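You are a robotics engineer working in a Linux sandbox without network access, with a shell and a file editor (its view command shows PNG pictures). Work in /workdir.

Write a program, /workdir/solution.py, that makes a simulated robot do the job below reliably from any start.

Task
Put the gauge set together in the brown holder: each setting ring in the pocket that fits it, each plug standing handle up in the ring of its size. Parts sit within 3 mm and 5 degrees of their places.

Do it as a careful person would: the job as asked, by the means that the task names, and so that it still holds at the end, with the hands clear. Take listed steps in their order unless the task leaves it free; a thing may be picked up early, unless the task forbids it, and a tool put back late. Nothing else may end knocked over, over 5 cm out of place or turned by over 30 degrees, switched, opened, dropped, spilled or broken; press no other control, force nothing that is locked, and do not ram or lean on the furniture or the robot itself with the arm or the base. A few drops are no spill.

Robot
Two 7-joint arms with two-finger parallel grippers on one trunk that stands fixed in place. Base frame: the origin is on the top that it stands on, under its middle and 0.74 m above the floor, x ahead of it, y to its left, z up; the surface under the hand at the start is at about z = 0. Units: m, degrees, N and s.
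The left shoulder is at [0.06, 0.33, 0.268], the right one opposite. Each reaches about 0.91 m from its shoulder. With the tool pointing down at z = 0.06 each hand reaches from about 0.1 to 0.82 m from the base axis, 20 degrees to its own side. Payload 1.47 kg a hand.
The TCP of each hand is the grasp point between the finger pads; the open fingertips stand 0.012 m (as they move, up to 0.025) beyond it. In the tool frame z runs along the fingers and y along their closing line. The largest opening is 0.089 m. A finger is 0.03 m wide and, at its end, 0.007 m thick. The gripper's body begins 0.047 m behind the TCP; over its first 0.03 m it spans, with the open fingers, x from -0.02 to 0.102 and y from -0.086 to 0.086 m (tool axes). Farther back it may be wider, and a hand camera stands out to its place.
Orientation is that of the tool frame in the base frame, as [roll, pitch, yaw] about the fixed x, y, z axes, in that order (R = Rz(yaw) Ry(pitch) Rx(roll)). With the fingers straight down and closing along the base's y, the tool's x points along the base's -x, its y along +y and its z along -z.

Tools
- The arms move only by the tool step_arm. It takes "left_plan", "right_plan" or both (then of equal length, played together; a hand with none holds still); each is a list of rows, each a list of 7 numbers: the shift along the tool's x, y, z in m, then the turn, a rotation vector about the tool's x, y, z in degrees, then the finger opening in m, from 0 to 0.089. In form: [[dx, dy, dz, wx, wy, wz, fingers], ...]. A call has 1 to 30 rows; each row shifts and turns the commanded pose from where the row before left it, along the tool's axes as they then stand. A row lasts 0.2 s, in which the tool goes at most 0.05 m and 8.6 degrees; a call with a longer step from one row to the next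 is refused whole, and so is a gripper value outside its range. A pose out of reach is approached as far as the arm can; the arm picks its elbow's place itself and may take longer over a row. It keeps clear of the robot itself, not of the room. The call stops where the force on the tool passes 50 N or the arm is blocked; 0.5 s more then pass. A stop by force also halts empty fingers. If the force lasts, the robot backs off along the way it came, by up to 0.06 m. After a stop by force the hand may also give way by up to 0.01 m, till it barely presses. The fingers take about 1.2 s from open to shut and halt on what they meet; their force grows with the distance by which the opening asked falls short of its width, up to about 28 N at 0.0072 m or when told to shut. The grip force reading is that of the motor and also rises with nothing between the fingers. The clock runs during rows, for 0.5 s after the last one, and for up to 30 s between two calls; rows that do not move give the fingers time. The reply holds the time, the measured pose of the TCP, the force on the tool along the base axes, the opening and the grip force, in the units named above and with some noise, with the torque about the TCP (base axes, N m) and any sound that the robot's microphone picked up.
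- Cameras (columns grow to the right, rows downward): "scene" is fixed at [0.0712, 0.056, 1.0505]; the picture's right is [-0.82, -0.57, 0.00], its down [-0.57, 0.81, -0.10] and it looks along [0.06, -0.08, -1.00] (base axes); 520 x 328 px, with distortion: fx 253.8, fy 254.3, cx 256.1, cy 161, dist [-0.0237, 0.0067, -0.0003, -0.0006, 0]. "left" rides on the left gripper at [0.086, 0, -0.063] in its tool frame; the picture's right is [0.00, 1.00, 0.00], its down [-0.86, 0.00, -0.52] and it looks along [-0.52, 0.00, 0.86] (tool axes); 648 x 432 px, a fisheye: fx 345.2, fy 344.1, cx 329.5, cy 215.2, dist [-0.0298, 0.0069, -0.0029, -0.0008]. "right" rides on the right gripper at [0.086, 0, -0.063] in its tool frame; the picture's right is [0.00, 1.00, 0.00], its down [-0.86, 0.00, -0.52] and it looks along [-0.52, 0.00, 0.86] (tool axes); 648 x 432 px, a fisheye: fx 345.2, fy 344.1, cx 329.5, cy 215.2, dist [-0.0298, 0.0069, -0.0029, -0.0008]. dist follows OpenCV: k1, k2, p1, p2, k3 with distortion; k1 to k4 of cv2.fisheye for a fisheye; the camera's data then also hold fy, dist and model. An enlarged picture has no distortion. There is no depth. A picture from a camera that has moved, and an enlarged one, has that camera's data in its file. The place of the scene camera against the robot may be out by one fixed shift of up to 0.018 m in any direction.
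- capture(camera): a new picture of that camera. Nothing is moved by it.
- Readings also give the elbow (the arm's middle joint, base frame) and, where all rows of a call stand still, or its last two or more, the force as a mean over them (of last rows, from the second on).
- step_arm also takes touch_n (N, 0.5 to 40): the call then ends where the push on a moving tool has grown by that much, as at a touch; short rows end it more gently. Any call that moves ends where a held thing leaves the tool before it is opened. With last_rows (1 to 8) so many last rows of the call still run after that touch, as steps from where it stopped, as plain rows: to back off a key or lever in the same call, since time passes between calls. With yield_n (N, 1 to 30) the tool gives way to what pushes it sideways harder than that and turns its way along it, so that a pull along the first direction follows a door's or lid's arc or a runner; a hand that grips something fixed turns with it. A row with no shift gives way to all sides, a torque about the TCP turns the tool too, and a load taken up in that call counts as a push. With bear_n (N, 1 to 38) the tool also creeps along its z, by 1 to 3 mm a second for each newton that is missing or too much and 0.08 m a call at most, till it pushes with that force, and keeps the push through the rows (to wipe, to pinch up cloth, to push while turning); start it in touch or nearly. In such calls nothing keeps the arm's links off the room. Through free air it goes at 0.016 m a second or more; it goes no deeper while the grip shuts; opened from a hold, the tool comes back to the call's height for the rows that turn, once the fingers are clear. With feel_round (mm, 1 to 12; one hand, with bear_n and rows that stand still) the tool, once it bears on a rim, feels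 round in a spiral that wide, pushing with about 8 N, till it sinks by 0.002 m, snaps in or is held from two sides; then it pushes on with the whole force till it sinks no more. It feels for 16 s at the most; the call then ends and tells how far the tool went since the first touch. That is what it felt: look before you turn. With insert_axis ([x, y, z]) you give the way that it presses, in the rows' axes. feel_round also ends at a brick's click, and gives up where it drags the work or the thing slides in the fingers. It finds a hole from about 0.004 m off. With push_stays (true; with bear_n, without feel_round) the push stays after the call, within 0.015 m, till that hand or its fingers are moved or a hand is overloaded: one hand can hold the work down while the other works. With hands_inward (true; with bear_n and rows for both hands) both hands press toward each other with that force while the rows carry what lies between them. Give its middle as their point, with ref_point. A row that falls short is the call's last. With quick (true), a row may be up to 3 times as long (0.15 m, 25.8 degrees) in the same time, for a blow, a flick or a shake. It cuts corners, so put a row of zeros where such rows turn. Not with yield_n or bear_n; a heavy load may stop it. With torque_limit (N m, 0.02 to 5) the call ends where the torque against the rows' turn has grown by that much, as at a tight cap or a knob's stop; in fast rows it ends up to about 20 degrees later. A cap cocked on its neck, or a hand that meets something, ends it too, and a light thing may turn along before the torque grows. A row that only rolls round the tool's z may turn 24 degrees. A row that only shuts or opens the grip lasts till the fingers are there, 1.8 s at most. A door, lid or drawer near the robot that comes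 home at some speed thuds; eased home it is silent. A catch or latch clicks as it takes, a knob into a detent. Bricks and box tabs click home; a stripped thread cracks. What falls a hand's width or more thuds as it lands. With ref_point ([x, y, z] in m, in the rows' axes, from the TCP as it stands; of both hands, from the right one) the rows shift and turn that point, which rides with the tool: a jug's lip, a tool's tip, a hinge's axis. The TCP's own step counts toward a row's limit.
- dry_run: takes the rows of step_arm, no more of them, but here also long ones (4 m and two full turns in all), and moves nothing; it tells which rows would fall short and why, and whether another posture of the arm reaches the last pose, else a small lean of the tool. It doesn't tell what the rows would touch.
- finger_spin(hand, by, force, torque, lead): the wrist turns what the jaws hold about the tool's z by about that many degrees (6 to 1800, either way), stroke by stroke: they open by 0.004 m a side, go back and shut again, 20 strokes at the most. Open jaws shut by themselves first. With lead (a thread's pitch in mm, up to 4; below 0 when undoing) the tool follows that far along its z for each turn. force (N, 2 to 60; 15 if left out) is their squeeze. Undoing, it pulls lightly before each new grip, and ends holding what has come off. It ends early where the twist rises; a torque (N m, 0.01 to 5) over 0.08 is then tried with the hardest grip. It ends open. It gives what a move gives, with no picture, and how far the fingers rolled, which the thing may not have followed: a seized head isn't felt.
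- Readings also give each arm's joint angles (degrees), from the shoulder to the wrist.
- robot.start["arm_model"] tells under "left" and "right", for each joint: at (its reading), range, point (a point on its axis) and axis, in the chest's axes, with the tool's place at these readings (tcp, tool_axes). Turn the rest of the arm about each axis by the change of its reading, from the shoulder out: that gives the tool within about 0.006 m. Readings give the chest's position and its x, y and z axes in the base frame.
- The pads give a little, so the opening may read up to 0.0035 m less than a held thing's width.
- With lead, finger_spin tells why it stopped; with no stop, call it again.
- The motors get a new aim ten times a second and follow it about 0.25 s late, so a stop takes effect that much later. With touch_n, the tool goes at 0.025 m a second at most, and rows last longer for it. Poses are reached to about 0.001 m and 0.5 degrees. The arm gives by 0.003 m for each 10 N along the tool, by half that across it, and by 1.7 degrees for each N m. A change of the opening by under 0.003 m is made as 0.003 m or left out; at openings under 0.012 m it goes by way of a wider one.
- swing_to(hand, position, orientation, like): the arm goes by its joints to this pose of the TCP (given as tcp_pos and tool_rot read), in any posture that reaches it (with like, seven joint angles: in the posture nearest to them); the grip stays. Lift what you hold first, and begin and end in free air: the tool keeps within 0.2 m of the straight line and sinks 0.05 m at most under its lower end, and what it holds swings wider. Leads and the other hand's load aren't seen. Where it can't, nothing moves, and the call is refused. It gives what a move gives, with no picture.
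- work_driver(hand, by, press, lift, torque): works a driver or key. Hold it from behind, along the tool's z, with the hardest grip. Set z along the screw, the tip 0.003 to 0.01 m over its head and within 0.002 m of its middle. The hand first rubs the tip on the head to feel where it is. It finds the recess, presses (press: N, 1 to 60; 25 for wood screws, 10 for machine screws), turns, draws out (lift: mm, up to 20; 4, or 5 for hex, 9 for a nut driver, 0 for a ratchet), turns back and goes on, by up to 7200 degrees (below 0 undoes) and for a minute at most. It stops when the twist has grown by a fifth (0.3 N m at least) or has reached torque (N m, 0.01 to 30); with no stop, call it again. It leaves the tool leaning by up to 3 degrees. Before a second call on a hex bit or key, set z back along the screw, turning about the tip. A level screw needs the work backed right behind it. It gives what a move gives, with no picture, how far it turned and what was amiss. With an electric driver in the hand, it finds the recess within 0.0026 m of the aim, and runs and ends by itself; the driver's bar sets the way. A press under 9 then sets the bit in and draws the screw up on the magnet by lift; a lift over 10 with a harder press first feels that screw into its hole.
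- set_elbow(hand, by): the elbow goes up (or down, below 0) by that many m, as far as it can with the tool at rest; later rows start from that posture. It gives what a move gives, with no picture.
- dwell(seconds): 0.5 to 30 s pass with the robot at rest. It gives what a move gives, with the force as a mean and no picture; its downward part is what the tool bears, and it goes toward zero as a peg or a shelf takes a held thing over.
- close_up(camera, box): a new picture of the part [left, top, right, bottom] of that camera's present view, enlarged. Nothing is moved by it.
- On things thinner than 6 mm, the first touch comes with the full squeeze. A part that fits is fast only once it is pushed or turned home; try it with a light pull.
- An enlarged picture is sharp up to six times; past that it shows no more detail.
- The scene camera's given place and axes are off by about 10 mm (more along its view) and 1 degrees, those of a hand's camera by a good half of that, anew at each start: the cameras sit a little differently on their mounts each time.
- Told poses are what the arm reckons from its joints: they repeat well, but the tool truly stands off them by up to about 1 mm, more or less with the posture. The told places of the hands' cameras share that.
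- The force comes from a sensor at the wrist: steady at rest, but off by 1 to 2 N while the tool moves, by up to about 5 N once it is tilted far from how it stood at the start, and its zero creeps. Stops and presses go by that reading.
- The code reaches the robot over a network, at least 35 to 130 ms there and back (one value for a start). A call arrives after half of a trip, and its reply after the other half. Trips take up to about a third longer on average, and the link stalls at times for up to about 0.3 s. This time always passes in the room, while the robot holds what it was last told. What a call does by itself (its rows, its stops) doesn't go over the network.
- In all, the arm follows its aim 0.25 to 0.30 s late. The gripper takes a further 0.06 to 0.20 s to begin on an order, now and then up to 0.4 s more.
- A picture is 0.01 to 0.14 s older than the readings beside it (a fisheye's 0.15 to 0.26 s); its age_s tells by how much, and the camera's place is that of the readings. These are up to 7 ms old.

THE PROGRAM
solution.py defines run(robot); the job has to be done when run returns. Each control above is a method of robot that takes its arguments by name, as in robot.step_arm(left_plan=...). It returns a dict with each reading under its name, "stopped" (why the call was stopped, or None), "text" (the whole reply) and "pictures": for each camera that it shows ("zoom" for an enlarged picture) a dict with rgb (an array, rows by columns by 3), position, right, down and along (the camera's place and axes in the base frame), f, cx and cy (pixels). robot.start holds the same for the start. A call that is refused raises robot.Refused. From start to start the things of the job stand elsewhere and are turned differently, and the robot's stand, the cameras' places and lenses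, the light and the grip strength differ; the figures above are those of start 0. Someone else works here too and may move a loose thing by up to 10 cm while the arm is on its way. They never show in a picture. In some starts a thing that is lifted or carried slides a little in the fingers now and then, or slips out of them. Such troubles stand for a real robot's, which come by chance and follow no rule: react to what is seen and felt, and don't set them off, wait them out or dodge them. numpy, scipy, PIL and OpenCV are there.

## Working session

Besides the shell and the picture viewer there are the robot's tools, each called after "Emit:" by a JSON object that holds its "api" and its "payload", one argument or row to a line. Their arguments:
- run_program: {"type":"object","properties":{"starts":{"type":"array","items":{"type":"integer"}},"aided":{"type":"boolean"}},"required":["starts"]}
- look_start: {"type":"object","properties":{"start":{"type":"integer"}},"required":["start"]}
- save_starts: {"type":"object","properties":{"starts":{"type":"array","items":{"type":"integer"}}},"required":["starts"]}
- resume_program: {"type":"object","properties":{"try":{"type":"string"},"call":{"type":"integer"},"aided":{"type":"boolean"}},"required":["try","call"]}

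Start 0 reads:
time: 0.0
left_tcp_pos: [0.4413, 0.2585, 0.2846]
left_tool_rot: [179.8, 0.2, -179.8]
left_contact_force: [0.0, 0.0, 0.0]
left_ft_torque: [0.0, 0.0, 0.0]
left_width: 0.0888
left_grip_force: 0.1
left_joint angles: [73.2, -30.8, -50.8, 124.3, -24.3, 77.4, -147.5]
left_elbow: [0.0641, 0.458, 0.537]
right_tcp_pos: [0.3689, -0.1317, 0.3462]
right_tool_rot: [179.9, -0.1, -179.9]
right_contact_force: [0.0, 0.0, 0.0]
right_ft_torque: [0.0, 0.0, 0.0]
right_width: 0.0888
right_grip_force: 0.0
right_joint angles: [60.1, -23.5, -21.8, 118.7, -8.5, 83.4, -139.1]
right_elbow: [0.041, -0.4018, 0.556]
chest position: [0.0001, 0.0001, 0.268]
chest axes: [[1.0, 0.0004, 0.0], [-0.0004, 1.0, 0.0], [0.0, 0.0, 1.0]]
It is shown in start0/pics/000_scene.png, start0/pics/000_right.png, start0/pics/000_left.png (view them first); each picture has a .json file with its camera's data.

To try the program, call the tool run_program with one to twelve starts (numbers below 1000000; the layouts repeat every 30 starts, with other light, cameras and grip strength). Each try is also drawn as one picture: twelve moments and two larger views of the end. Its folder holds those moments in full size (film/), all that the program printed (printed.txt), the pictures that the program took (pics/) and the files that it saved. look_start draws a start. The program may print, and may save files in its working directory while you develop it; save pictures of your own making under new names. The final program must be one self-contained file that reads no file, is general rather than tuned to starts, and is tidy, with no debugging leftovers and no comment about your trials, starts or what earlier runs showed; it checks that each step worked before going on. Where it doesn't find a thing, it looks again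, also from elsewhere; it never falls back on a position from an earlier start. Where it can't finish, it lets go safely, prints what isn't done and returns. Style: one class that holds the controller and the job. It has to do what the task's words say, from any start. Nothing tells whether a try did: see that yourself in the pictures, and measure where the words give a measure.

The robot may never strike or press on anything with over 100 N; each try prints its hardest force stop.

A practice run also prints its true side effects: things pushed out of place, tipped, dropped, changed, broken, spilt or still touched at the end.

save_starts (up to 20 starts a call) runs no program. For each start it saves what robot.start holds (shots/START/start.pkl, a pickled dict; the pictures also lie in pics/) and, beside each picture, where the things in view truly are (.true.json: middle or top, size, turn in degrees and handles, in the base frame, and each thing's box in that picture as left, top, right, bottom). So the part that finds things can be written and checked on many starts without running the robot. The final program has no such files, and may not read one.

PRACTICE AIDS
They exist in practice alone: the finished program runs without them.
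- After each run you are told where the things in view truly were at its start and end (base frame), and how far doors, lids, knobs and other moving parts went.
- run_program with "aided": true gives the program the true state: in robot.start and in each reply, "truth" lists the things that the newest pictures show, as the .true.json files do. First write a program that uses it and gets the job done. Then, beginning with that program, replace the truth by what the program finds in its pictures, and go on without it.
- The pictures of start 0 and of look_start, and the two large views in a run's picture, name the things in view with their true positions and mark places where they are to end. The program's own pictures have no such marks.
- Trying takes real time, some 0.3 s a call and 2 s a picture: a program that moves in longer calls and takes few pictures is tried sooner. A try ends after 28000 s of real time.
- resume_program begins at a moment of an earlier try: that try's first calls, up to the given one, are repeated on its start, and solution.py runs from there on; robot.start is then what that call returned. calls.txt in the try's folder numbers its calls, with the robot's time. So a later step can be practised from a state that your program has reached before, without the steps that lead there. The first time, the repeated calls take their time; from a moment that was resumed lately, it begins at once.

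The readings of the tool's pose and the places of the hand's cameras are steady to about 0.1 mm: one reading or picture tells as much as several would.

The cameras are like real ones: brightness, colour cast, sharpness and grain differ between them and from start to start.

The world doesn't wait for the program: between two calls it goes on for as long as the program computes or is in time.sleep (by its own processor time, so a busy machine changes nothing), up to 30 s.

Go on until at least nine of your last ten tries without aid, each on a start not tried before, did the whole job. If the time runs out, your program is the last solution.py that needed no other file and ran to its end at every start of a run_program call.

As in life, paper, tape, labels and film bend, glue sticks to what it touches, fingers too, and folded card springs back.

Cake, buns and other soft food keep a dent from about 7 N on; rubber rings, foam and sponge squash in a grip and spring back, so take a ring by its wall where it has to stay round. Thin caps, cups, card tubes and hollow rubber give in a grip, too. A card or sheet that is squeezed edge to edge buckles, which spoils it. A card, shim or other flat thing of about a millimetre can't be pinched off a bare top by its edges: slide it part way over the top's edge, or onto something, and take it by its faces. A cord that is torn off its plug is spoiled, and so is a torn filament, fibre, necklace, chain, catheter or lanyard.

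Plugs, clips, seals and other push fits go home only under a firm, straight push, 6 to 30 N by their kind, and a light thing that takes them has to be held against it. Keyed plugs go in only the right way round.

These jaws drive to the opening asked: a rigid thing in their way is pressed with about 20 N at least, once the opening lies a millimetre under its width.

```bash
cd /workdir; ls -laR . | head -50; cat start0/pics/*.json; nproc; python3 -c "import cv2, numpy, scipy; print(cv2.__version__, numpy.__version__, scipy.__version__)"
```

```text
.:
total 16
drwxr-xr-x  4 agent agent 4096 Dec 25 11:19 .
drwxr-xr-x 22 root  root  4096 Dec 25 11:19 ..
drwxr-xr-x  2 agent agent 4096 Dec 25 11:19 pics
drwxr-xr-x  3 agent agent 4096 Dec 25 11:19 start0

./pics:
total 8
drwxr-xr-x 2 agent agent 4096 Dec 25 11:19 .
drwxr-xr-x 4 agent agent 4096 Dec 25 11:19 ..

./start0:
total 12
drwxr-xr-x 3 agent agent 4096 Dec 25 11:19 .
drwxr-xr-x 4 agent agent 4096 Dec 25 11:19 ..
drwxr-xr-x 2 agent agent 4096 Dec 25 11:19 pics

./start0/pics:
total 916
drwxr-xr-x 2 agent agent   4096 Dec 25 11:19 .
drwxr-xr-x 3 agent agent   4096 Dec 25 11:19 ..
-rw-r--r-- 1 agent agent    274 Jan  1  1970 000_left.json
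-rw-r--r-- 1 agent agent 372848 Jan  1  1970 000_left.png
-rw-r--r-- 1 agent agent    274 Jan  1  1970 000_right.json
-rw-r--r-- 1 agent agent 306989 Jan  1  1970 000_right.png
-rw-r--r-- 1 agent agent    276 Jan  1  1970 000_scene.json
-rw-r--r-- 1 agent agent 231779 Jan  1  1970 000_scene.png
{"position": [0.3546, 0.2574, 0.3479], "right": [-0.0013, 1.0, 0.0033], "down": [0.8544, -0.0006, 0.5197], "along": [0.5196, 0.0035, -0.8544], "f": 345.2, "cx": 329.5, "cy": 215.2, "fy": 344.1, "dist": [-0.0298, 0.0069, -0.0029, -0.0008], "model": "fisheye", "age_s": 0.198}{"position": [0.284, -0.1321, 0.4095], "right": [-0.0002, 1.0, 0.0005], "down": [0.8562, -0.0001, 0.5166], "along": [0.5166, 0.0005, -0.8562], "f": 345.2, "cx": 329.5, "cy": 215.2, "fy": 344.1, "dist": [-0.0298, 0.0069, -0.0029, -0.0008], "model": "fisheye", "age_s": 0.212}{"position": [0.0712, 0.056, 1.0505], "right": [-0.8187, -0.5742, 0.0], "down": [-0.5714, 0.8148, -0.0977], "along": [0.0561, -0.08, -0.9952], "f": 253.8, "cx": 256.1, "cy": 161.0, "fy": 254.3, "dist": [-0.0237, 0.0067, -0.0003, -0.0006, 0], "model": "radial", "age_s": 0.073}2
4.12.0 2.3.5 1.16.1
```

View /workdir/start0/pics/000_scene.png

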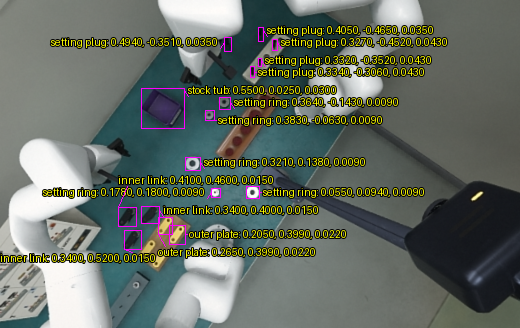

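View /workdir/start0/pics/000_right.png

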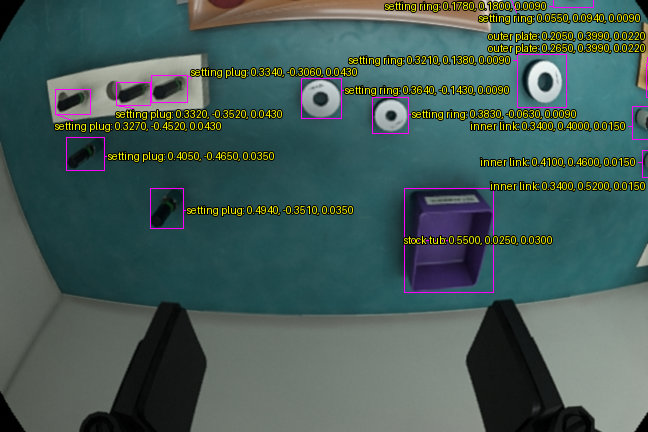

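View /workdir/start0/pics/000_left.png

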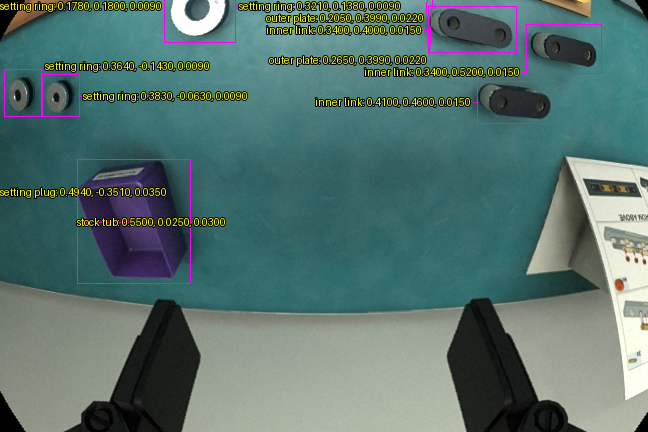

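Emit:
{"api": "save_starts", "payload": {
  "starts": [0,1,2,3,4,5,6,7,8,9,10,11,12,13,14,15,16,17,18,19]
}}

```text
shots/0: start.pkl, pics/000_scene.true.json, pics/000_right.true.json, pics/000_left.true.json
shots/1: start.pkl, pics/000_scene.true.json, pics/000_right.true.json, pics/000_left.true.json
shots/2: start.pkl, pics/000_scene.true.json, pics/000_right.true.json, pics/000_left.true.json
shots/3: start.pkl, pics/000_scene.true.json, pics/000_right.true.json, pics/000_left.true.json
shots/4: start.pkl, pics/000_scene.true.json, pics/000_right.true.json, pics/000_left.true.json
shots/5: start.pkl, pics/000_scene.true.json, pics/000_right.true.json, pics/000_left.true.json
shots/6: start.pkl, pics/000_scene.true.json, pics/000_right.true.json, pics/000_left.true.json
shots/7: start.pkl, pics/000_scene.true.json, pics/000_right.true.json, pics/000_left.true.json
shots/8: start.pkl, pics/000_scene.true.json, pics/000_right.true.json, pics/000_left.true.json
shots/9: start.pkl, pics/000_scene.true.json, pics/000_right.true.json, pics/000_left.true.json
shots/10: start.pkl, pics/000_scene.true.json, pics/000_right.true.json, pics/000_left.true.json
shots/11: start.pkl, pics/000_scene.true.json, pics/000_right.true.json, pics/000_left.true.json
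shots/12: start.pkl, pics/000_scene.true.json, pics/000_right.true.json, pics/000_left.true.json
shots/13: start.pkl, pics/000_scene.true.json, pics/000_right.true.json, pics/000_left.true.json
shots/14: start.pkl, pics/000_scene.true.json, pics/000_right.true.json, pics/000_left.true.json
shots/15: start.pkl, pics/000_scene.true.json, pics/000_right.true.json, pics/000_left.true.json
shots/16: start.pkl, pics/000_scene.true.json, pics/000_right.true.json, pics/000_left.true.json
shots/17: start.pkl, pics/000_scene.true.json, pics/000_right.true.json, pics/000_left.true.json
shots/18: start.pkl, pics/000_scene.true.json, pics/000_right.true.json, pics/000_left.true.json
shots/19: start.pkl, pics/000_scene.true.json, pics/000_right.true.json, pics/000_left.true.json
```

Emit:
{"api": "look_start", "payload": {
  "start": 1
}}

```text
time: 0.0
left_tcp_pos: [0.365, 0.1407, 0.3413]
left_tool_rot: [179.9, -0.1, -180.0]
left_contact_force: [0.0, 0.0, 0.0]
left_ft_torque: [0.0, 0.0, 0.0]
left_width: 0.0887
left_grip_force: 0.1
left_joint angles: [61.3, -25.4, -23.0, 120.6, -9.7, 83.3, -138.5]
left_elbow: [0.0379, 0.4119, 0.5529]
right_tcp_pos: [0.4332, -0.1624, 0.2708]
right_tool_rot: [179.9, 0.0, -179.9]
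right_contact_force: [0.0, 0.0, 0.0]
right_ft_torque: [0.0, 0.0, 0.0]
right_width: 0.0887
right_grip_force: 0.0
right_joint angles: [83.0, -22.3, -51.2, 123.0, -18.0, 72.2, -140.5]
right_elbow: [0.091, -0.415, 0.5519]
chest position: [-0.0, -0.0001, 0.268]
chest axes: [[1.0, 0.0004, 0.0], [-0.0004, 1.0, 0.0], [0.0, 0.0, 1.0]]
pictures: runs/002_start1/pics/000_scene.png, runs/002_start1/pics/000_right.png, runs/002_start1/pics/000_left.png
```

```bash
cd /workdir; ls -R shots/0; cat shots/0/pics/000_scene.true.json; echo; python3 -c "
import pickle
d=pickle.load(open('shots/0/start.pkl','rb'))
for k,v in d.items():
    if k=='pictures':
        for c,p in v.items(): print(c,{a:(b if a!='rgb' else b.shape) for a,b in p.items()})
    else: print(k,v)
"
```

```text
shots/0:
pics
start.pkl

shots/0/pics:
000_left.json
000_left.png
000_left.true.json
000_right.json
000_right.png
000_right.true.json
000_scene.json
000_scene.png
000_scene.true.json
{"time_s": 0.0, "things": [{"name": "setting ring", "centre": [0.178, 0.18, 0.009], "size": [0.032, 0.032, 0.018], "yaw": -34.0, "tilt": 0, "foot_top_z": [0.0, 0.018], "box": [211, 188, 220, 197]}, {"name": "setting plug", "centre": [0.332, -0.352, 0.043], "size": [0.016, 0.014, 0.07], "yaw": -93.0, "tilt": 0, "foot_top_z": [0.008, 0.078], "box": [258, 58, 261, 66]}, {"name": "setting ring", "centre": [0.383, -0.063, 0.009], "size": [0.038, 0.038, 0.018], "yaw": 128.0, "tilt": 0, "foot_top_z": [0.0, 0.018], "box": [205, 110, 214, 120]}, {"name": "setting plug", "centre": [0.327, -0.452, 0.043], "size": [0.017, 0.014, 0.07], "yaw": -93.0, "tilt": 0, "foot_top_z": [0.008, 0.078], "box": [272, 39, 277, 50]}, {"name": "setting ring", "centre": [0.364, -0.143, 0.009], "size": [0.044, 0.044, 0.018], "yaw": -72.0, "tilt": 0, "foot_top_z":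 [0.0, 0.018], "box": [219, 97, 230, 109]}, {"name": "setting plug", "centre": [0.334, -0.306, 0.043], "size": [0.017, 0.016, 0.07], "yaw": -93.0, "tilt": 0, "foot_top_z": [0.008, 0.078], "box": [250, 66, 254, 77]}, {"name": "setting ring", "centre": [0.055, 0.094, 0.009], "size": [0.05, 0.05, 0.018], "yaw": 157.0, "tilt": 0, "foot_top_z": [0.0, 0.018], "box": [246, 186, 259, 198]}, {"name": "setting plug", "centre": [0.405, -0.465, 0.035], "size": [0.02, 0.02, 0.07], "yaw": 140.0, "tilt": 0, "foot_top_z": [0.0, 0.07], "box": [258, 27, 263, 41]}, {"name": "setting ring", "centre": [0.321, 0.138, 0.009], "size": [0.056, 0.056, 0.018], "yaw": -155.0, "tilt": 0, "foot_top_z": [0.0, 0.018], "box": [185, 157, 200, 170]}, {"name": "setting plug", "centre": [0.494, -0.351, 0.035], "size": [0.025, 0.025, 0.07], "yaw": -18.0, "tilt": 0, "foot_top_z": [0.0, 0.07], "box": [224, 37, 231, 51]}, {"name": "inner link", "centre": [0.34, 0.4, 0.015], "size": [0.078, 0.028, 0.031], "yaw": -94.0, "tilt": 0, "foot_top_z": [0.0, 0.031], "box": [141, 206, 159, 223]}, {"name": "inner link", "centre": [0.41, 0.46, 0.015], "size": [0.078, 0.028, 0.031], "yaw": -88.0, "tilt": 0, "foot_top_z": [0.0, 0.031], "box": [118, 207, 136, 226]}, {"name": "outer plate", "centre": [0.265, 0.399, 0.022], "size": [0.078, 0.028, 0.004], "yaw": -90.0, "tilt": 0, "foot_top_z": [0.02, 0.024], "box": [158, 217, 172, 234]}, {"name": "stock tub", "centre": [0.55, 0.025, 0.03], "size": [0.1, 0.13, 0.06], "yaw": -87.0, "tilt": 0, "foot_top_z": [0.0, 0.06], "box": [141, 88, 184, 128]}, {"name": "outer plate", "centre": [0.205, 0.399, 0.022], "size": [0.078, 0.028, 0.004], "yaw": -90.0, "tilt": 0, "foot_top_z": [0.02, 0.024], "box": [169, 225, 185, 244]}, {"name": "inner link", "centre": [0.34, 0.52, 0.015], "size": [0.078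, 0.028, 0.031], "yaw": -87.0, "tilt": 0, "foot_top_z": [0.0, 0.031], "box": [124, 230, 141, 249]}]}
stopped None
text time: 0.0
left_tcp_pos: [0.4413, 0.2585, 0.2846]
left_tool_rot: [179.8, 0.2, -179.8]
left_contact_force: [0.0, 0.0, 0.0]
left_ft_torque: [0.0, 0.0, 0.0]
left_width: 0.0888
left_grip_force: 0.1
left_joint angles: [73.2, -30.8, -50.8, 124.3, -24.3, 77.4, -147.5]
left_elbow: [0.0641, 0.458, 0.537]
right_tcp_pos: [0.3689, -0.1317, 0.3462]
right_tool_rot: [179.9, -0.1, -179.9]
right_contact_force: [0.0, 0.0, 0.0]
right_ft_torque: [0.0, 0.0, 0.0]
right_width: 0.0888
right_grip_force: 0.0
right_joint angles: [60.1, -23.5, -21.8, 118.7, -8.5, 83.4, -139.1]
right_elbow: [0.041, -0.4018, 0.556]
chest position: [0.0001, 0.0001, 0.268]
chest axes: [[1.0, 0.0004, 0.0], [-0.0004, 1.0, 0.0], [0.0, 0.0, 1.0]]
time 0.0
left_tcp_pos [0.4413, 0.2585, 0.2846]
left_tool_rot [179.8, 0.2, -179.8]
left_contact_force [0.0, 0.0, 0.0]
left_ft_torque [0.0, 0.0, 0.0]
left_width 0.0888
left_grip_force 0.1
left_joint angles [73.2, -30.8, -50.8, 124.3, -24.3, 77.4, -147.5]
left_elbow [0.0641, 0.458, 0.537]
right_tcp_pos [0.3689, -0.1317, 0.3462]
right_tool_rot [179.9, -0.1, -179.9]
right_contact_force [0.0, 0.0, 0.0]
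right_ft_torque [0.0, 0.0, 0.0]
right_width 0.0888
right_grip_force 0.0
right_joint angles [60.1, -23.5, -21.8, 118.7, -8.5, 83.4, -139.1]
right_elbow [0.041, -0.4018, 0.556]
chest position [0.0001, 0.0001, 0.268]
chest axes [[1.0, 0.0004, 0.0], [-0.0004, 1.0, 0.0], [0.0, 0.0, 1.0]]
scene {'position': array([0.0712, 0.056 , 1.0505]), 'right': array([-0.8187, -0.5742,  0.    ]), 'down': array([-0.5714,  0.8148, -0.0977]), 'along': array([ 0.0561, -0.08  , -0.9952]), 'f': 253.8, 'cx': 256.1, 'cy': 161.0, 'fy': 254.3, 'dist': array([-0.0237,  0.0067, -0.0003, -0.0006,  0.    ]), 'model': 'radial', 'age_s': 0.073, 'rgb': (328, 520, 3)}
right {'position': array([ 0.284 , -0.1321,  0.4095]), 'right': array([-2.e-04,  1.e+00,  5.e-04]), 'down': array([ 8.562e-01, -1.000e-04,  5.166e-01]), 'along': array([ 5.166e-01,  5.000e-04, -8.562e-01]), 'f': 345.2, 'cx': 329.5, 'cy': 215.2, 'fy': 344.1, 'dist': array([-0.0298,  0.0069, -0.0029, -0.0008]), 'model': 'fisheye', 'age_s': 0.212, 'rgb': (432, 648, 3)}
left {'position': array([0.3546, 0.2574, 0.3479]), 'right': array([-0.0013,  1.    ,  0.0033]), 'down': array([ 8.544e-01, -6.000e-04,  5.197e-01]), 'along': array([ 0.5196,  0.0035, -0.8544]), 'f': 345.2, 'cx': 329.5, 'cy': 215.2, 'fy': 344.1, 'dist': array([-0.0298,  0.0069, -0.0029, -0.0008]), 'model': 'fisheye', 'age_s': 0.198, 'rgb': (432, 648, 3)}
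arm_model {'left': {'at': [73.23, -30.79, -50.8, 124.33, -24.26, 77.44, -147.54], 'range': [[-175.0, 175.0], [-116.0, 118.0], [-175.0, 175.0], [-3.0, 181.0], [-175.0, 175.0], [-95.0, 178.0], [-175.0, 175.0]], 'point': [[0.06, 0.33, 0.0], [0.06, 0.33, 0.0], [0.0167, 0.4736, 0.2517], [0.0639, 0.4581, 0.2687], [0.3764, 0.298, 0.2634], [0.3764, 0.298, 0.2634], [0.4409, 0.2578, 0.1664]], 'axis': [[0.0, 0.0, -1.0], [0.9575, 0.2886, 0.0], [0.1477, -0.4901, -0.859], [0.413, 0.8198, -0.3967], [-0.8254, 0.5211, 0.2174], [0.5347, 0.845, 0.0048], [-0.0026, -0.0041, 1.0]], 'slides': [False, False, False, False, False, False, False], 'tcp': [0.4413, 0.2584, 0.0166], 'tool_axes': [[-1.0, -0.0023, -0.0026], [-0.0023, 1.0, 0.0041], [0.0026, 0.0041, -1.0]]}, 'right': {'at': [60.13, -23.54, -21.77, 118.71, -8.46, 83.39, -139.05], 'range': [[-175.0, 175.0], [-116.0, 118.0], [-175.0, 175.0], [-3.0, 181.0], [-175.0, 175.0], [-95.0, 178.0], [-175.0, 175.0]], 'point': [[0.06, -0.33, 0.0], [0.06, -0.33, 0.0], [0.0017, -0.4315, 0.2687], [0.0409, -0.4024, 0.2881], [0.3118, -0.1821, 0.3248], [0.3118, -0.1821, 0.3248], [0.3691, -0.1321, 0.2278]], 'axis': [[0.0, 0.0, 1.0], [-0.8671, 0.4981, 0.0], [-0.1989, -0.3463, 0.9168], [-0.6359, 0.7574, 0.1481], [0.7495, 0.6519, -0.1151], [-0.6561, 0.7547, 0.0019], [-0.0013, 0.0014, -1.0]], 'slides': [False, False, False, False, False, False, False], 'tcp': [0.3689, -0.1319, 0.078], 'tool_axes': [[-1.0, -0.0009, 0.0013], [-0.0009, 1.0, 0.0014], [-0.0013, 0.0014, -1.0]]}}
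```

View /workdir/runs/002_start1/pics/000_scene.png

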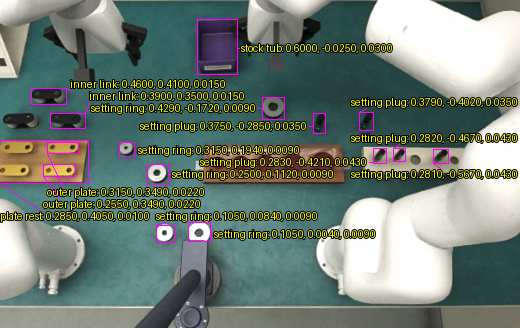

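```bash
cd /workdir; mkdir -p tmp; cat > tmp/mont.py <<'E'
import pickle,cv2,numpy as np,json,sys
for g in range(0,20,4):
    ims=[]
    for s in range(g,g+4):
        d=pickle.load(open(f'shots/{s}/start.pkl','rb'))
        im=d['pictures']['scene']['rgb'][:,:,::-1]
        im=cv2.resize(im,None,fx=1.8,fy=1.8,interpolation=cv2.INTER_CUBIC)
        cv2.putText(im,str(s),(10,30),0,1,(0,0,255),2)
        ims.append(im)
    cv2.imwrite(f'tmp/m{g}.png',np.vstack([np.hstack(ims[:2]),np.hstack(ims[2:])]))
for s in range(20):
    d=pickle.load(open(f'shots/{s}/start.pkl','rb'))
    p=d['pictures']['scene']
    print('==',s,p['position'],p['along'],p['f'],p['rgb'].shape,d['left_tcp_pos'],d['right_tcp_pos'],d['chest position'], d['pictures']['left']['f'],d['pictures']['left']['model'])
    T={}
    for c in ['scene','left','right']:
        for t in json.load(open(f'shots/{s}/pics/000_{c}.true.json'))['things']:
            T[(t['name'],tuple(t['centre']))]=t
    for k in sorted(T,key=lambda k:(k[0],T[k]['size'][0])):
        t=T[k]
        if 'link' in k[0] or 'outer' in k[0]: continue
        print('  ',t['name'],t['centre'],t['size'],t['yaw'],t['tilt'])
E
python3 tmp/mont.py
```

```text
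== 0 [0.0712 0.056  1.0505] [ 0.0561 -0.08   -0.9952] 253.8 (328, 520, 3) [0.4413, 0.2585, 0.2846] [0.3689, -0.1317, 0.3462] [0.0001, 0.0001, 0.268] 345.2 fisheye
   setting plug [0.332, -0.352, 0.043] [0.016, 0.014, 0.07] -93.0 0
   setting plug [0.327, -0.452, 0.043] [0.017, 0.014, 0.07] -93.0 0
   setting plug [0.334, -0.306, 0.043] [0.017, 0.016, 0.07] -93.0 0
   setting plug [0.405, -0.465, 0.035] [0.02, 0.02, 0.07] 140.0 0
   setting plug [0.494, -0.351, 0.035] [0.025, 0.025, 0.07] -18.0 0
   setting ring [0.178, 0.18, 0.009] [0.032, 0.032, 0.018] -34.0 0
   setting ring [0.383, -0.063, 0.009] [0.038, 0.038, 0.018] 128.0 0
   setting ring [0.364, -0.143, 0.009] [0.044, 0.044, 0.018] -72.0 0
   setting ring [0.055, 0.094, 0.009] [0.05, 0.05, 0.018] 157.0 0
   setting ring [0.321, 0.138, 0.009] [0.056, 0.056, 0.018] -155.0 0
   stock tub [0.55, 0.025, 0.03] [0.1, 0.13, 0.06] -87.0 0
== 1 [-0.0817 -0.1239  1.0282] [ 3.487e-01  6.000e-04 -9.372e-01] 434.1 (328, 520, 3) [0.365, 0.1407, 0.3413] [0.4332, -0.1624, 0.2708] [-0.0, -0.0001, 0.268] 345.2 fisheye
   plate rest [0.285, 0.405, 0.01] [0.22, 0.11, 0.02] -90.0 0
   setting plug [0.282, -0.467, 0.043] [0.016, 0.014, 0.07] -91.0 0
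   setting plug [0.281, -0.567, 0.043] [0.017, 0.014, 0.07] -91.0 0
   setting plug [0.283, -0.421, 0.043] [0.017, 0.016, 0.07] -91.0 0
   setting plug [0.379, -0.402, 0.035] [0.02, 0.02, 0.07] 97.0 0
   setting plug [0.375, -0.285, 0.035] [0.025, 0.025, 0.07] 79.0 0
   setting ring [0.315, 0.194, 0.009] [0.032, 0.032, 0.018] 119.0 0
   setting ring [0.105, 0.084, 0.009] [0.038, 0.038, 0.018] 147.0 0
   setting ring [0.25, 0.112, 0.009] [0.044, 0.044, 0.018] -72.0 0
   setting ring [0.105, 0.004, 0.009] [0.05, 0.05, 0.018] 9.0 0
   setting ring [0.429, -0.172, 0.009] [0.056, 0.056, 0.018] 16.0 0
   stock tub [0.6, -0.025, 0.03] [0.1, 0.13, 0.06] -87.0 0
== 2 [ 0.4379 -0.186   1.1577] [-0.1843  0.0474 -0.9817] 381.2 (328, 520, 3) [0.4929, 0.4425, 0.2783] [0.3897, -0.0432, 0.3153] [0.0002, 0.0001, 0.2682] 345.2 fisheye
   plate rest [0.285, 0.455, 0.01] [0.22, 0.11, 0.02] -90.0 0
   setting plug [0.45, -0.38, 0.043] [0.016, 0.014, 0.07] -54.0 0
   setting plug [0.509, -0.461, 0.043] [0.017, 0.014, 0.07] -54.0 0
   setting plug [0.423, -0.342, 0.043] [0.017, 0.016, 0.07] -54.0 0
   setting plug [0.408, -0.124, 0.035] [0.02, 0.02, 0.07] 25.0 0
   setting plug [0.291, -0.584, 0.035] [0.025, 0.025, 0.07] 149.0 0
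   setting ring [0.34, 0.203, 0.009] [0.032, 0.032, 0.018] -4.0 0
   setting ring [0.484, -0.054, 0.009] [0.038, 0.038, 0.018] 94.0 0
   setting ring [0.437, 0.066, 0.009] [0.044, 0.044, 0.018] 25.0 0
   setting ring [0.257, 0.176, 0.009] [0.05, 0.05, 0.018] -86.0 0
   setting ring [0.16, 0.222, 0.009] [0.056, 0.056, 0.018] 44.0 0
== 3 [ 0.0549 -0.0826  1.1194] [ 0.1037  0.0046 -0.9946] 433.7 (328, 520, 3) [0.4459, 0.1234, 0.2894] [0.4249, -0.1831, 0.2896] [-0.0002, -0.0001, 0.268] 345.2 fisheye
   gauge stand [0.335, -0.392, 0.012] [0.25, 0.064, 0.024] -98.0 0
   setting plug [0.342, -0.342, 0.043] [0.016, 0.014, 0.07] -98.0 0
   setting plug [0.328, -0.441, 0.043] [0.017, 0.014, 0.07] -98.0 0
   setting plug [0.349, -0.297, 0.043] [0.017, 0.016, 0.07] -98.0 0
   setting plug [0.188, -0.558, 0.035] [0.02, 0.02, 0.07] -119.0 0
   setting plug [0.42, -0.255, 0.035] [0.025, 0.025, 0.07] 116.0 0
   setting ring [0.124, 0.21, 0.009] [0.032, 0.032, 0.018] 37.0 0
   setting ring [0.39, -0.14, 0.009] [0.038, 0.038, 0.018] -109.0 0
   setting ring [0.282, 0.0, 0.009] [0.044, 0.044, 0.018] -26.0 0
   setting ring [0.281, -0.181, 0.009] [0.05, 0.05, 0.018] -177.0 0
   setting ring [0.349, 0.089, 0.009] [0.056, 0.056, 0.018] 102.0 0
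   stock tub [0.5, 0.025, 0.03] [0.1, 0.13, 0.06] -87.0 0
== 4 [0.1699 0.212  1.0261] [-0.1018 -0.3025 -0.9477] 406.0 (328, 520, 3) [0.3931, 0.2445, 0.3292] [0.3879, -0.0528, 0.3474] [-0.0001, 0.0001, 0.268] 345.2 fisheye
   plate rest [0.235, 0.455, 0.01] [0.22, 0.11, 0.02] -90.0 0
   setting plug [0.308, -0.402, 0.043] [0.016, 0.014, 0.07] -82.0 0
   setting plug [0.321, -0.501, 0.043] [0.017, 0.014, 0.07] -82.0 0
   setting plug [0.301, -0.356, 0.043] [0.017, 0.016, 0.07] -82.0 0
   setting plug [0.48, -0.344, 0.035] [0.02, 0.02, 0.07] -141.0 0
   setting plug [0.12, -0.503, 0.035] [0.025, 0.025, 0.07] -47.0 0
   setting ring [0.243, 0.161, 0.009] [0.032, 0.032, 0.018] -81.0 0
   setting ring [0.383, 0.08, 0.009] [0.038, 0.038, 0.018] 117.0 0
   setting ring [0.39, 0.001, 0.009] [0.044, 0.044, 0.018] 157.0 0
   setting ring [0.076, 0.142, 0.009] [0.05, 0.05, 0.018] -149.0 0
   setting ring [0.105, 0.032, 0.009] [0.056, 0.056, 0.018] 151.0 0
   stock tub [0.55, 0.025, 0.03] [0.1, 0.13, 0.06] -87.0 0
== 5 [-0.1135  0.0607  1.0534] [ 0.2142 -0.0298 -0.9763] 320.9 (328, 520, 3) [0.3991, 0.235, 0.3182] [0.3644, -0.1421, 0.3304] [-0.0, -0.0001, 0.2681] 345.2 fisheye
   setting plug [0.348, -0.451, 0.043] [0.016, 0.014, 0.07] -90.0 0
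   setting plug [0.347, -0.551, 0.043] [0.017, 0.014, 0.07] -90.0 0
   setting plug [0.348, -0.405, 0.043] [0.017, 0.016, 0.07] -90.0 0
   setting plug [0.251, -0.562, 0.035] [0.02, 0.02, 0.07] -119.0 0
   setting plug [0.275, -0.463, 0.035] [0.025, 0.025, 0.07] 46.0 0
   setting ring [0.427, 0.221, 0.009] [0.032, 0.032, 0.018] 169.0 0
   setting ring [0.047, 0.158, 0.009] [0.038, 0.038, 0.018] -174.0 0
   setting ring [0.338, -0.065, 0.009] [0.044, 0.044, 0.018] -14.0 0
   setting ring [0.274, 0.119, 0.009] [0.05, 0.05, 0.018] 127.0 0
   setting ring [0.37, -0.147, 0.009] [0.056, 0.056, 0.018] -77.0 0
   stock tub [0.55, -0.075, 0.03] [0.1, 0.13, 0.06] -87.0 0
== 6 [0.0575 0.1495 0.9715] [ 0.2178 -0.231  -0.9483] 317.4 (328, 520, 3) [0.4171, 0.2004, 0.2882] [0.4408, -0.1406, 0.2941] [-0.0003, -0.0, 0.2681] 345.2 fisheye
   plate rest [0.285, 0.405, 0.01] [0.22, 0.11, 0.02] -90.0 0
   setting plug [0.373, -0.451, 0.043] [0.016, 0.014, 0.07] -92.0 0
   setting plug [0.369, -0.551, 0.043] [0.017, 0.014, 0.07] -92.0 0
   setting plug [0.375, -0.405, 0.043] [0.017, 0.016, 0.07] -92.0 0
   setting plug [0.188, -0.307, 0.035] [0.02, 0.02, 0.07] -135.0 0
   setting plug [0.473, -0.478, 0.035] [0.025, 0.025, 0.07] -2.0 0
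   setting ring [0.4, 0.036, 0.009] [0.032, 0.032, 0.018] 173.0 0
   setting ring [0.143, -0.009, 0.009] [0.038, 0.038, 0.018] 59.0 0
   setting ring [0.312, 0.083, 0.009] [0.044, 0.044, 0.018] 149.0 0
   setting ring [0.387, -0.104, 0.009] [0.05, 0.05, 0.018] -90.0 0
   setting ring [0.352, 0.174, 0.009] [0.056, 0.056, 0.018] 37.0 0
   stock tub [0.6, -0.025, 0.03] [0.1, 0.13, 0.06] -87.0 0
== 7 [0.0721 0.0614 1.0106] [ 0.1674 -0.1678 -0.9715] 334.5 (328, 520, 3) [0.3863, 0.0635, 0.3178] [0.4948, -0.41, 0.2547] [0.0, -0.0002, 0.2681] 345.2 fisheye
   gauge stand [0.339, -0.519, 0.012] [0.25, 0.064, 0.024] -104.0 0
   setting plug [0.351, -0.471, 0.043] [0.016, 0.014, 0.07] -104.0 0
   setting plug [0.327, -0.568, 0.043] [0.017, 0.014, 0.07] -104.0 0
   setting plug [0.362, -0.426, 0.043] [0.017, 0.016, 0.07] -104.0 0
   setting plug [0.543, -0.334, 0.035] [0.02, 0.02, 0.07] 178.0 0
   setting plug [0.566, -0.219, 0.035] [0.025, 0.025, 0.07] 31.0 0
   setting ring [0.143, -0.059, 0.009] [0.032, 0.032, 0.018] -161.0 0
   setting ring [0.425, -0.085, 0.009] [0.038, 0.038, 0.018] 104.0 0
   setting ring [0.412, -0.258, 0.009] [0.044, 0.044, 0.018] 51.0 0
   setting ring [0.387, -0.178, 0.009] [0.05, 0.05, 0.018] 89.0 0
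   setting ring [0.231, 0.227, 0.009] [0.056, 0.056, 0.018] -63.0 0
   stock tub [0.6, -0.025, 0.03] [0.1, 0.13, 0.06] -87.0 0
== 8 [-0.0069  0.0383  1.0007] [ 0.1744 -0.0769 -0.9817] 305.8 (328, 520, 3) [0.3609, 0.1531, 0.3356] [0.4075, -0.22, 0.3251] [0.0001, -0.0002, 0.2682] 345.2 fisheye
   plate rest [0.285, 0.405, 0.01] [0.22, 0.11, 0.02] -90.0 0
   setting plug [0.263, -0.451, 0.043] [0.016, 0.014, 0.07] -57.0 0
   setting plug [0.318, -0.534, 0.043] [0.017, 0.014, 0.07] -57.0 0
   setting plug [0.238, -0.412, 0.043] [0.017, 0.016, 0.07] -57.0 0
   setting plug [0.555, -0.215, 0.035] [0.02, 0.02, 0.07] 179.0 0
   setting plug [0.338, -0.287, 0.035] [0.025, 0.025, 0.07] -14.0 0
   setting ring [0.493, 0.026, 0.009] [0.032, 0.032, 0.018] -7.0 0
   setting ring [0.457, -0.194, 0.009] [0.038, 0.038, 0.018] -80.0 0
   setting ring [0.102, 0.042, 0.009] [0.044, 0.044, 0.018] -115.0 0
   setting ring [0.361, 0.175, 0.009] [0.05, 0.05, 0.018] -94.0 0
   setting ring [0.261, 0.073, 0.009] [0.056, 0.056, 0.018] -104.0 0
   stock tub [0.6, -0.025, 0.03] [0.1, 0.13, 0.06] -87.0 0
== 9 [ 0.183  -0.0156  1.0403] [ 0.0141 -0.0399 -0.9991] 434.1 (328, 520, 3) [0.4742, 0.2708, 0.242] [0.426, -0.1811, 0.2987] [0.0, -0.0, 0.2678] 345.2 fisheye
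   gauge stand [0.323, -0.365, 0.012] [0.25, 0.064, 0.024] -90.0 0
   setting plug [0.323, -0.316, 0.043] [0.016, 0.014, 0.07] -90.0 0
   setting plug [0.322, -0.415, 0.043] [0.017, 0.014, 0.07] -90.0 0
   setting plug [0.323, -0.269, 0.043] [0.017, 0.016, 0.07] -90.0 0
   setting plug [0.451, -0.319, 0.035] [0.02, 0.02, 0.07] 77.0 0
   setting plug [0.23, -0.441, 0.035] [0.025, 0.025, 0.07] -169.0 0
   setting ring [0.21, 0.162, 0.009] [0.032, 0.032, 0.018] 175.0 0
   setting ring [0.37, -0.083, 0.009] [0.038, 0.038, 0.018] 26.0 0
   setting ring [0.454, -0.229, 0.009] [0.044, 0.044, 0.018] -157.0 0
   setting ring [0.337, 0.092, 0.009] [0.05, 0.05, 0.018] 161.0 0
   setting ring [0.409, 0.216, 0.009] [0.056, 0.056, 0.018] -42.0 0
   stock tub [0.55, 0.025, 0.03] [0.1, 0.13, 0.06] -87.0 0
== 10 [0.0281 0.0965 1.0269] [ 0.1725 -0.1638 -0.9713] 323.6 (328, 520, 3) [0.3571, 0.162, 0.3413] [0.3667, -0.1374, 0.3399] [0.0001, 0.0, 0.2681] 345.2 fisheye
   setting plug [0.177, -0.434, 0.043] [0.016, 0.014, 0.07] -88.0 0
   setting plug [0.179, -0.534, 0.043] [0.017, 0.014, 0.07] -88.0 0
   setting plug [0.175, -0.388, 0.043] [0.017, 0.016, 0.07] -88.0 0
   setting plug [0.26, -0.226, 0.035] [0.02, 0.02, 0.07] -121.0 0
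   setting plug [0.426, -0.447, 0.035] [0.025, 0.025, 0.07] 141.0 0
   setting ring [0.321, 0.022, 0.009] [0.032, 0.032, 0.018] -115.0 0
   setting ring [0.237, 0.134, 0.009] [0.038, 0.038, 0.018] 75.0 0
   setting ring [0.329, -0.179, 0.009] [0.044, 0.044, 0.018] -49.0 0
   setting ring [0.252, 0.209, 0.009] [0.05, 0.05, 0.018] -160.0 0
   setting ring [0.313, -0.086, 0.009] [0.056, 0.056, 0.018] -48.0 0
   stock tub [0.5, 0.025, 0.03] [0.1, 0.13, 0.06] -87.0 0
== 11 [0.106  0.1782 1.0388] [ 0.1639 -0.2293 -0.9595] 317.7 (328, 520, 3) [0.4655, 0.1733, 0.2545] [0.3695, -0.131, 0.3182] [-0.0001, 0.0001, 0.268] 345.2 fisheye
   setting plug [0.242, -0.473, 0.043] [0.016, 0.014, 0.07] -103.0 0
   setting plug [0.219, -0.571, 0.043] [0.017, 0.014, 0.07] -103.0 0
   setting plug [0.252, -0.429, 0.043] [0.017, 0.016, 0.07] -103.0 0
   setting plug [0.312, -0.333, 0.035] [0.02, 0.02, 0.07] -80.0 0
   setting plug [0.382, -0.534, 0.035] [0.025, 0.025, 0.07] 150.0 0
   setting ring [0.332, 0.253, 0.009] [0.032, 0.032, 0.018] 42.0 0
   setting ring [0.475, -0.219, 0.009] [0.038, 0.038, 0.018] 168.0 0
   setting ring [0.152, 0.048, 0.009] [0.044, 0.044, 0.018] -101.0 0
   setting ring [0.409, -0.061, 0.009] [0.05, 0.05, 0.018] -85.0 0
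   setting ring [0.376, 0.084, 0.009] [0.056, 0.056, 0.018] -60.0 0
   stock tub [0.55, -0.025, 0.03] [0.1, 0.13, 0.06] -87.0 0
== 12 [-0.0861 -0.0445  1.0023] [ 0.3355 -0.0342 -0.9414] 434.1 (328, 520, 3) [0.4267, 0.1796, 0.2936] [0.3536, -0.168, 0.3395] [-0.0, -0.0001, 0.2679] 345.2 fisheye
   plate rest [0.285, 0.405, 0.01] [0.22, 0.11, 0.02] -90.0 0
   setting plug [0.357, -0.464, 0.043] [0.016, 0.014, 0.07] -96.0 0
   setting plug [0.346, -0.563, 0.043] [0.017, 0.014, 0.07] -96.0 0
   setting plug [0.362, -0.418, 0.043] [0.017, 0.016, 0.07] -96.0 0
   setting plug [0.359, -0.302, 0.035] [0.02, 0.02, 0.07] 60.0 0
   setting plug [0.508, -0.311, 0.035] [0.025, 0.025, 0.07] 88.0 0
   setting ring [0.193, -0.245, 0.009] [0.032, 0.032, 0.018] -5.0 0
   setting ring [0.43, 0.188, 0.009] [0.038, 0.038, 0.018] -137.0 0
   setting ring [0.457, -0.164, 0.009] [0.044, 0.044, 0.018] -87.0 0
   setting ring [0.152, 0.046, 0.009] [0.05, 0.05, 0.018] -27.0 0
   setting ring [0.261, 0.187, 0.009] [0.056, 0.056, 0.018] -103.0 0
   stock tub [0.6, -0.025, 0.03] [0.1, 0.13, 0.06] -87.0 0
== 13 [ 0.0232 -0.0062  1.0972] [ 0.1282 -0.0521 -0.9904] 296.0 (328, 520, 3) [0.438, 0.1487, 0.2449] [0.428, -0.1762, 0.2644] [0.0, -0.0001, 0.2681] 345.2 fisheye
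   gauge stand [0.364, -0.455, 0.012] [0.25, 0.064, 0.024] -100.0 0
   setting plug [0.373, -0.406, 0.043] [0.016, 0.014, 0.07] -100.0 0
   setting plug [0.356, -0.505, 0.043] [0.017, 0.014, 0.07] -100.0 0
   setting plug [0.381, -0.361, 0.043] [0.017, 0.016, 0.07] -100.0 0
   setting plug [0.493, -0.497, 0.035] [0.02, 0.02, 0.07] -173.0 0
   setting plug [0.475, -0.281, 0.035] [0.025, 0.025, 0.07] -138.0 0
   setting ring [0.375, -0.058, 0.009] [0.032, 0.032, 0.018] -83.0 0
   setting ring [0.403, -0.152, 0.009] [0.038, 0.038, 0.018] 80.0 0
   setting ring [0.331, 0.077, 0.009] [0.044, 0.044, 0.018] -3.0 0
   setting ring [0.129, 0.215, 0.009] [0.05, 0.05, 0.018] -3.0 0
   setting ring [0.112, 0.06, 0.009] [0.056, 0.056, 0.018] 24.0 0
   stock tub [0.6, -0.025, 0.03] [0.1, 0.13, 0.06] -87.0 0
== 14 [0.6244 0.0532 1.4146] [-0.2984 -0.0845 -0.9507] 434.1 (328, 520, 3) [0.4403, 0.4656, 0.2598] [0.4554, 0.0842, 0.2826] [-0.0, -0.0, 0.268] 345.2 fisheye
   setting plug [0.321, -0.377, 0.043] [0.016, 0.014, 0.07] -88.0 0
   setting plug [0.324, -0.477, 0.043] [0.017, 0.014, 0.07] -88.0 0
   setting plug [0.32, -0.331, 0.043] [0.017, 0.016, 0.07] -88.0 0
   setting plug [0.522, -0.244, 0.035] [0.02, 0.02, 0.07] -97.0 0
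   setting plug [0.394, -0.105, 0.035] [0.025, 0.025, 0.07] 63.0 0
   setting ring [0.385, 0.31, 0.009] [0.032, 0.032, 0.018] -55.0 0
   setting ring [0.326, 0.286, 0.009] [0.038, 0.038, 0.018] -87.0 0
   setting ring [0.234, 0.315, 0.009] [0.044, 0.044, 0.018] 96.0 0
   setting ring [0.154, 0.165, 0.009] [0.05, 0.05, 0.018] -80.0 0
   setting ring [0.362, 0.186, 0.009] [0.056, 0.056, 0.018] 3.0 0
   stock tub [0.6, 0.075, 0.03] [0.1, 0.13, 0.06] -87.0 0
== 15 [-0.0719  0.0752  1.1074] [ 0.2231 -0.0132 -0.9747] 361.9 (328, 520, 3) [0.3843, 0.5217, 0.3493] [0.4629, 0.0018, 0.2714] [0.0, -0.0, 0.268] 345.2 fisheye
   setting plug [0.254, -0.259, 0.043] [0.016, 0.014, 0.07] -78.0 0
   setting plug [0.275, -0.357, 0.043] [0.017, 0.014, 0.07] -78.0 0
   setting plug [0.244, -0.214, 0.043] [0.017, 0.016, 0.07] -78.0 0
   setting plug [0.358, -0.075, 0.035] [0.02, 0.02, 0.07] 74.0 0
   setting plug [0.315, -0.135, 0.035] [0.025, 0.025, 0.07] 88.0 0
   setting ring [0.38, 0.33, 0.009] [0.032, 0.032, 0.018] 148.0 0
   setting ring [0.3, 0.295, 0.009] [0.038, 0.038, 0.018] 92.0 0
   setting ring [0.058, 0.213, 0.009] [0.044, 0.044, 0.018] 60.0 0
   setting ring [0.322, 0.407, 0.009] [0.05, 0.05, 0.018] -117.0 0
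   setting ring [0.34, 0.194, 0.009] [0.056, 0.056, 0.018] -81.0 0
   stock tub [0.55, 0.175, 0.03] [0.1, 0.13, 0.06] -87.0 0
== 16 [ 0.3179 -0.1572  1.1439] [-0.1135  0.0543 -0.992 ] 287.5 (328, 520, 3) [0.4051, 0.2248, 0.2604] [0.3838, -0.0733, 0.2869] [-0.0001, 0.0, 0.268] 345.2 fisheye
   plate rest [0.285, 0.405, 0.01] [0.22, 0.11, 0.02] -90.0 0
   setting plug [0.287, -0.442, 0.043] [0.016, 0.014, 0.07] -92.0 0
   setting plug [0.284, -0.542, 0.043] [0.017, 0.014, 0.07] -92.0 0
   setting plug [0.288, -0.396, 0.043] [0.017, 0.016, 0.07] -92.0 0
   setting plug [0.487, -0.55, 0.035] [0.02, 0.02, 0.07] 176.0 0
   setting plug [0.352, -0.43, 0.035] [0.025, 0.025, 0.07] -9.0 0
   setting ring [0.148, 0.177, 0.009] [0.032, 0.032, 0.018] -127.0 0
   setting ring [0.189, 0.242, 0.009] [0.038, 0.038, 0.018] -43.0 0
   setting ring [0.413, -0.23, 0.009] [0.044, 0.044, 0.018] 19.0 0
   setting ring [0.138, 0.006, 0.009] [0.05, 0.05, 0.018] -171.0 0
   setting ring [0.308, 0.141, 0.009] [0.056, 0.056, 0.018] 107.0 0
   stock tub [0.6, -0.025, 0.03] [0.1, 0.13, 0.06] -87.0 0
== 17 [ 0.0267 -0.1933  0.9863] [ 0.2493  0.0789 -0.9652] 412.0 (328, 520, 3) [0.4377, 0.1508, 0.293] [0.4164, -0.2028, 0.3075] [-0.0003, -0.0001, 0.2681] 345.2 fisheye
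   gauge stand [0.505, -0.339, 0.012] [0.25, 0.064, 0.024] -97.0 0
   setting plug [0.51, -0.289, 0.043] [0.016, 0.014, 0.07] -97.0 0
   setting plug [0.499, -0.389, 0.043] [0.017, 0.014, 0.07] -97.0 0
   setting plug [0.516, -0.244, 0.043] [0.017, 0.016, 0.07] -97.0 0
   setting plug [0.287, -0.52, 0.035] [0.02, 0.02, 0.07] -95.0 0
   setting plug [0.196, -0.487, 0.035] [0.025, 0.025, 0.07] -156.0 0
   setting ring [0.179, -0.128, 0.009] [0.032, 0.032, 0.018] -92.0 0
   setting ring [0.419, -0.114, 0.009] [0.038, 0.038, 0.018] -39.0 0
   setting ring [0.387, 0.111, 0.009] [0.044, 0.044, 0.018] 1.0 0
   setting ring [0.407, -0.015, 0.009] [0.05, 0.05, 0.018] 92.0 0
   setting ring [0.337, 0.18, 0.009] [0.056, 0.056, 0.018] -93.0 0
   stock tub [0.6, -0.025, 0.03] [0.1, 0.13, 0.06] -87.0 0
== 18 [ 0.0256 -0.2377  1.0002] [ 0.3538  0.1413 -0.9246] 434.1 (328, 520, 3) [0.3772, 0.105, 0.3357] [0.4052, -0.2903, 0.3498] [-0.0001, -0.0002, 0.268] 345.2 fisheye
   gauge stand [0.312, -0.502, 0.012] [0.25, 0.064, 0.024] -78.0 0
   setting plug [0.302, -0.453, 0.043] [0.016, 0.014, 0.07] -78.0 0
   setting plug [0.323, -0.551, 0.043] [0.017, 0.014, 0.07] -78.0 0
   setting plug [0.292, -0.408, 0.043] [0.017, 0.016, 0.07] -78.0 0
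   setting plug [0.55, -0.387, 0.035] [0.02, 0.02, 0.07] -56.0 0
   setting plug [0.436, -0.292, 0.035] [0.025, 0.025, 0.07] 2.0 0
   setting ring [0.36, 0.082, 0.009] [0.032, 0.032, 0.018] -46.0 0
   setting ring [0.393, -0.169, 0.009] [0.038, 0.038, 0.018] 144.0 0
   setting ring [0.117, -0.046, 0.009] [0.044, 0.044, 0.018] 2.0 0
   setting ring [0.481, 0.055, 0.009] [0.05, 0.05, 0.018] 90.0 0
   setting ring [0.456, -0.08, 0.009] [0.056, 0.056, 0.018] 126.0 0
   stock tub [0.6, -0.025, 0.03] [0.1, 0.13, 0.06] -87.0 0
== 19 [-0.1205  0.0877  1.039 ] [ 0.3206 -0.0324 -0.9467] 346.7 (328, 520, 3) [0.4244, 0.4087, 0.27] [0.4626, -0.0068, 0.2785] [-0.0001, 0.0, 0.268] 345.2 fisheye
   setting plug [0.283, -0.363, 0.043] [0.016, 0.014, 0.07] -95.0 0
   setting plug [0.274, -0.462, 0.043] [0.017, 0.014, 0.07] -95.0 0
   setting plug [0.288, -0.317, 0.043] [0.017, 0.016, 0.07] -95.0 0
   setting plug [0.435, -0.29, 0.035] [0.02, 0.02, 0.07] -41.0 0
   setting plug [0.375, -0.163, 0.035] [0.025, 0.025, 0.07] 129.0 0
   setting ring [0.312, 0.312, 0.009] [0.032, 0.032, 0.018] 99.0 0
   setting ring [0.131, 0.143, 0.009] [0.038, 0.038, 0.018] -19.0 0
   setting ring [0.434, -0.032, 0.009] [0.044, 0.044, 0.018] 179.0 0
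   setting ring [0.485, 0.129, 0.009] [0.05, 0.05, 0.018] -80.0 0
   setting ring [0.376, 0.237, 0.009] [0.056, 0.056, 0.018] -145.0 0
   stock tub [0.6, 0.075, 0.03] [0.1, 0.13, 0.06] -87.0 0
```

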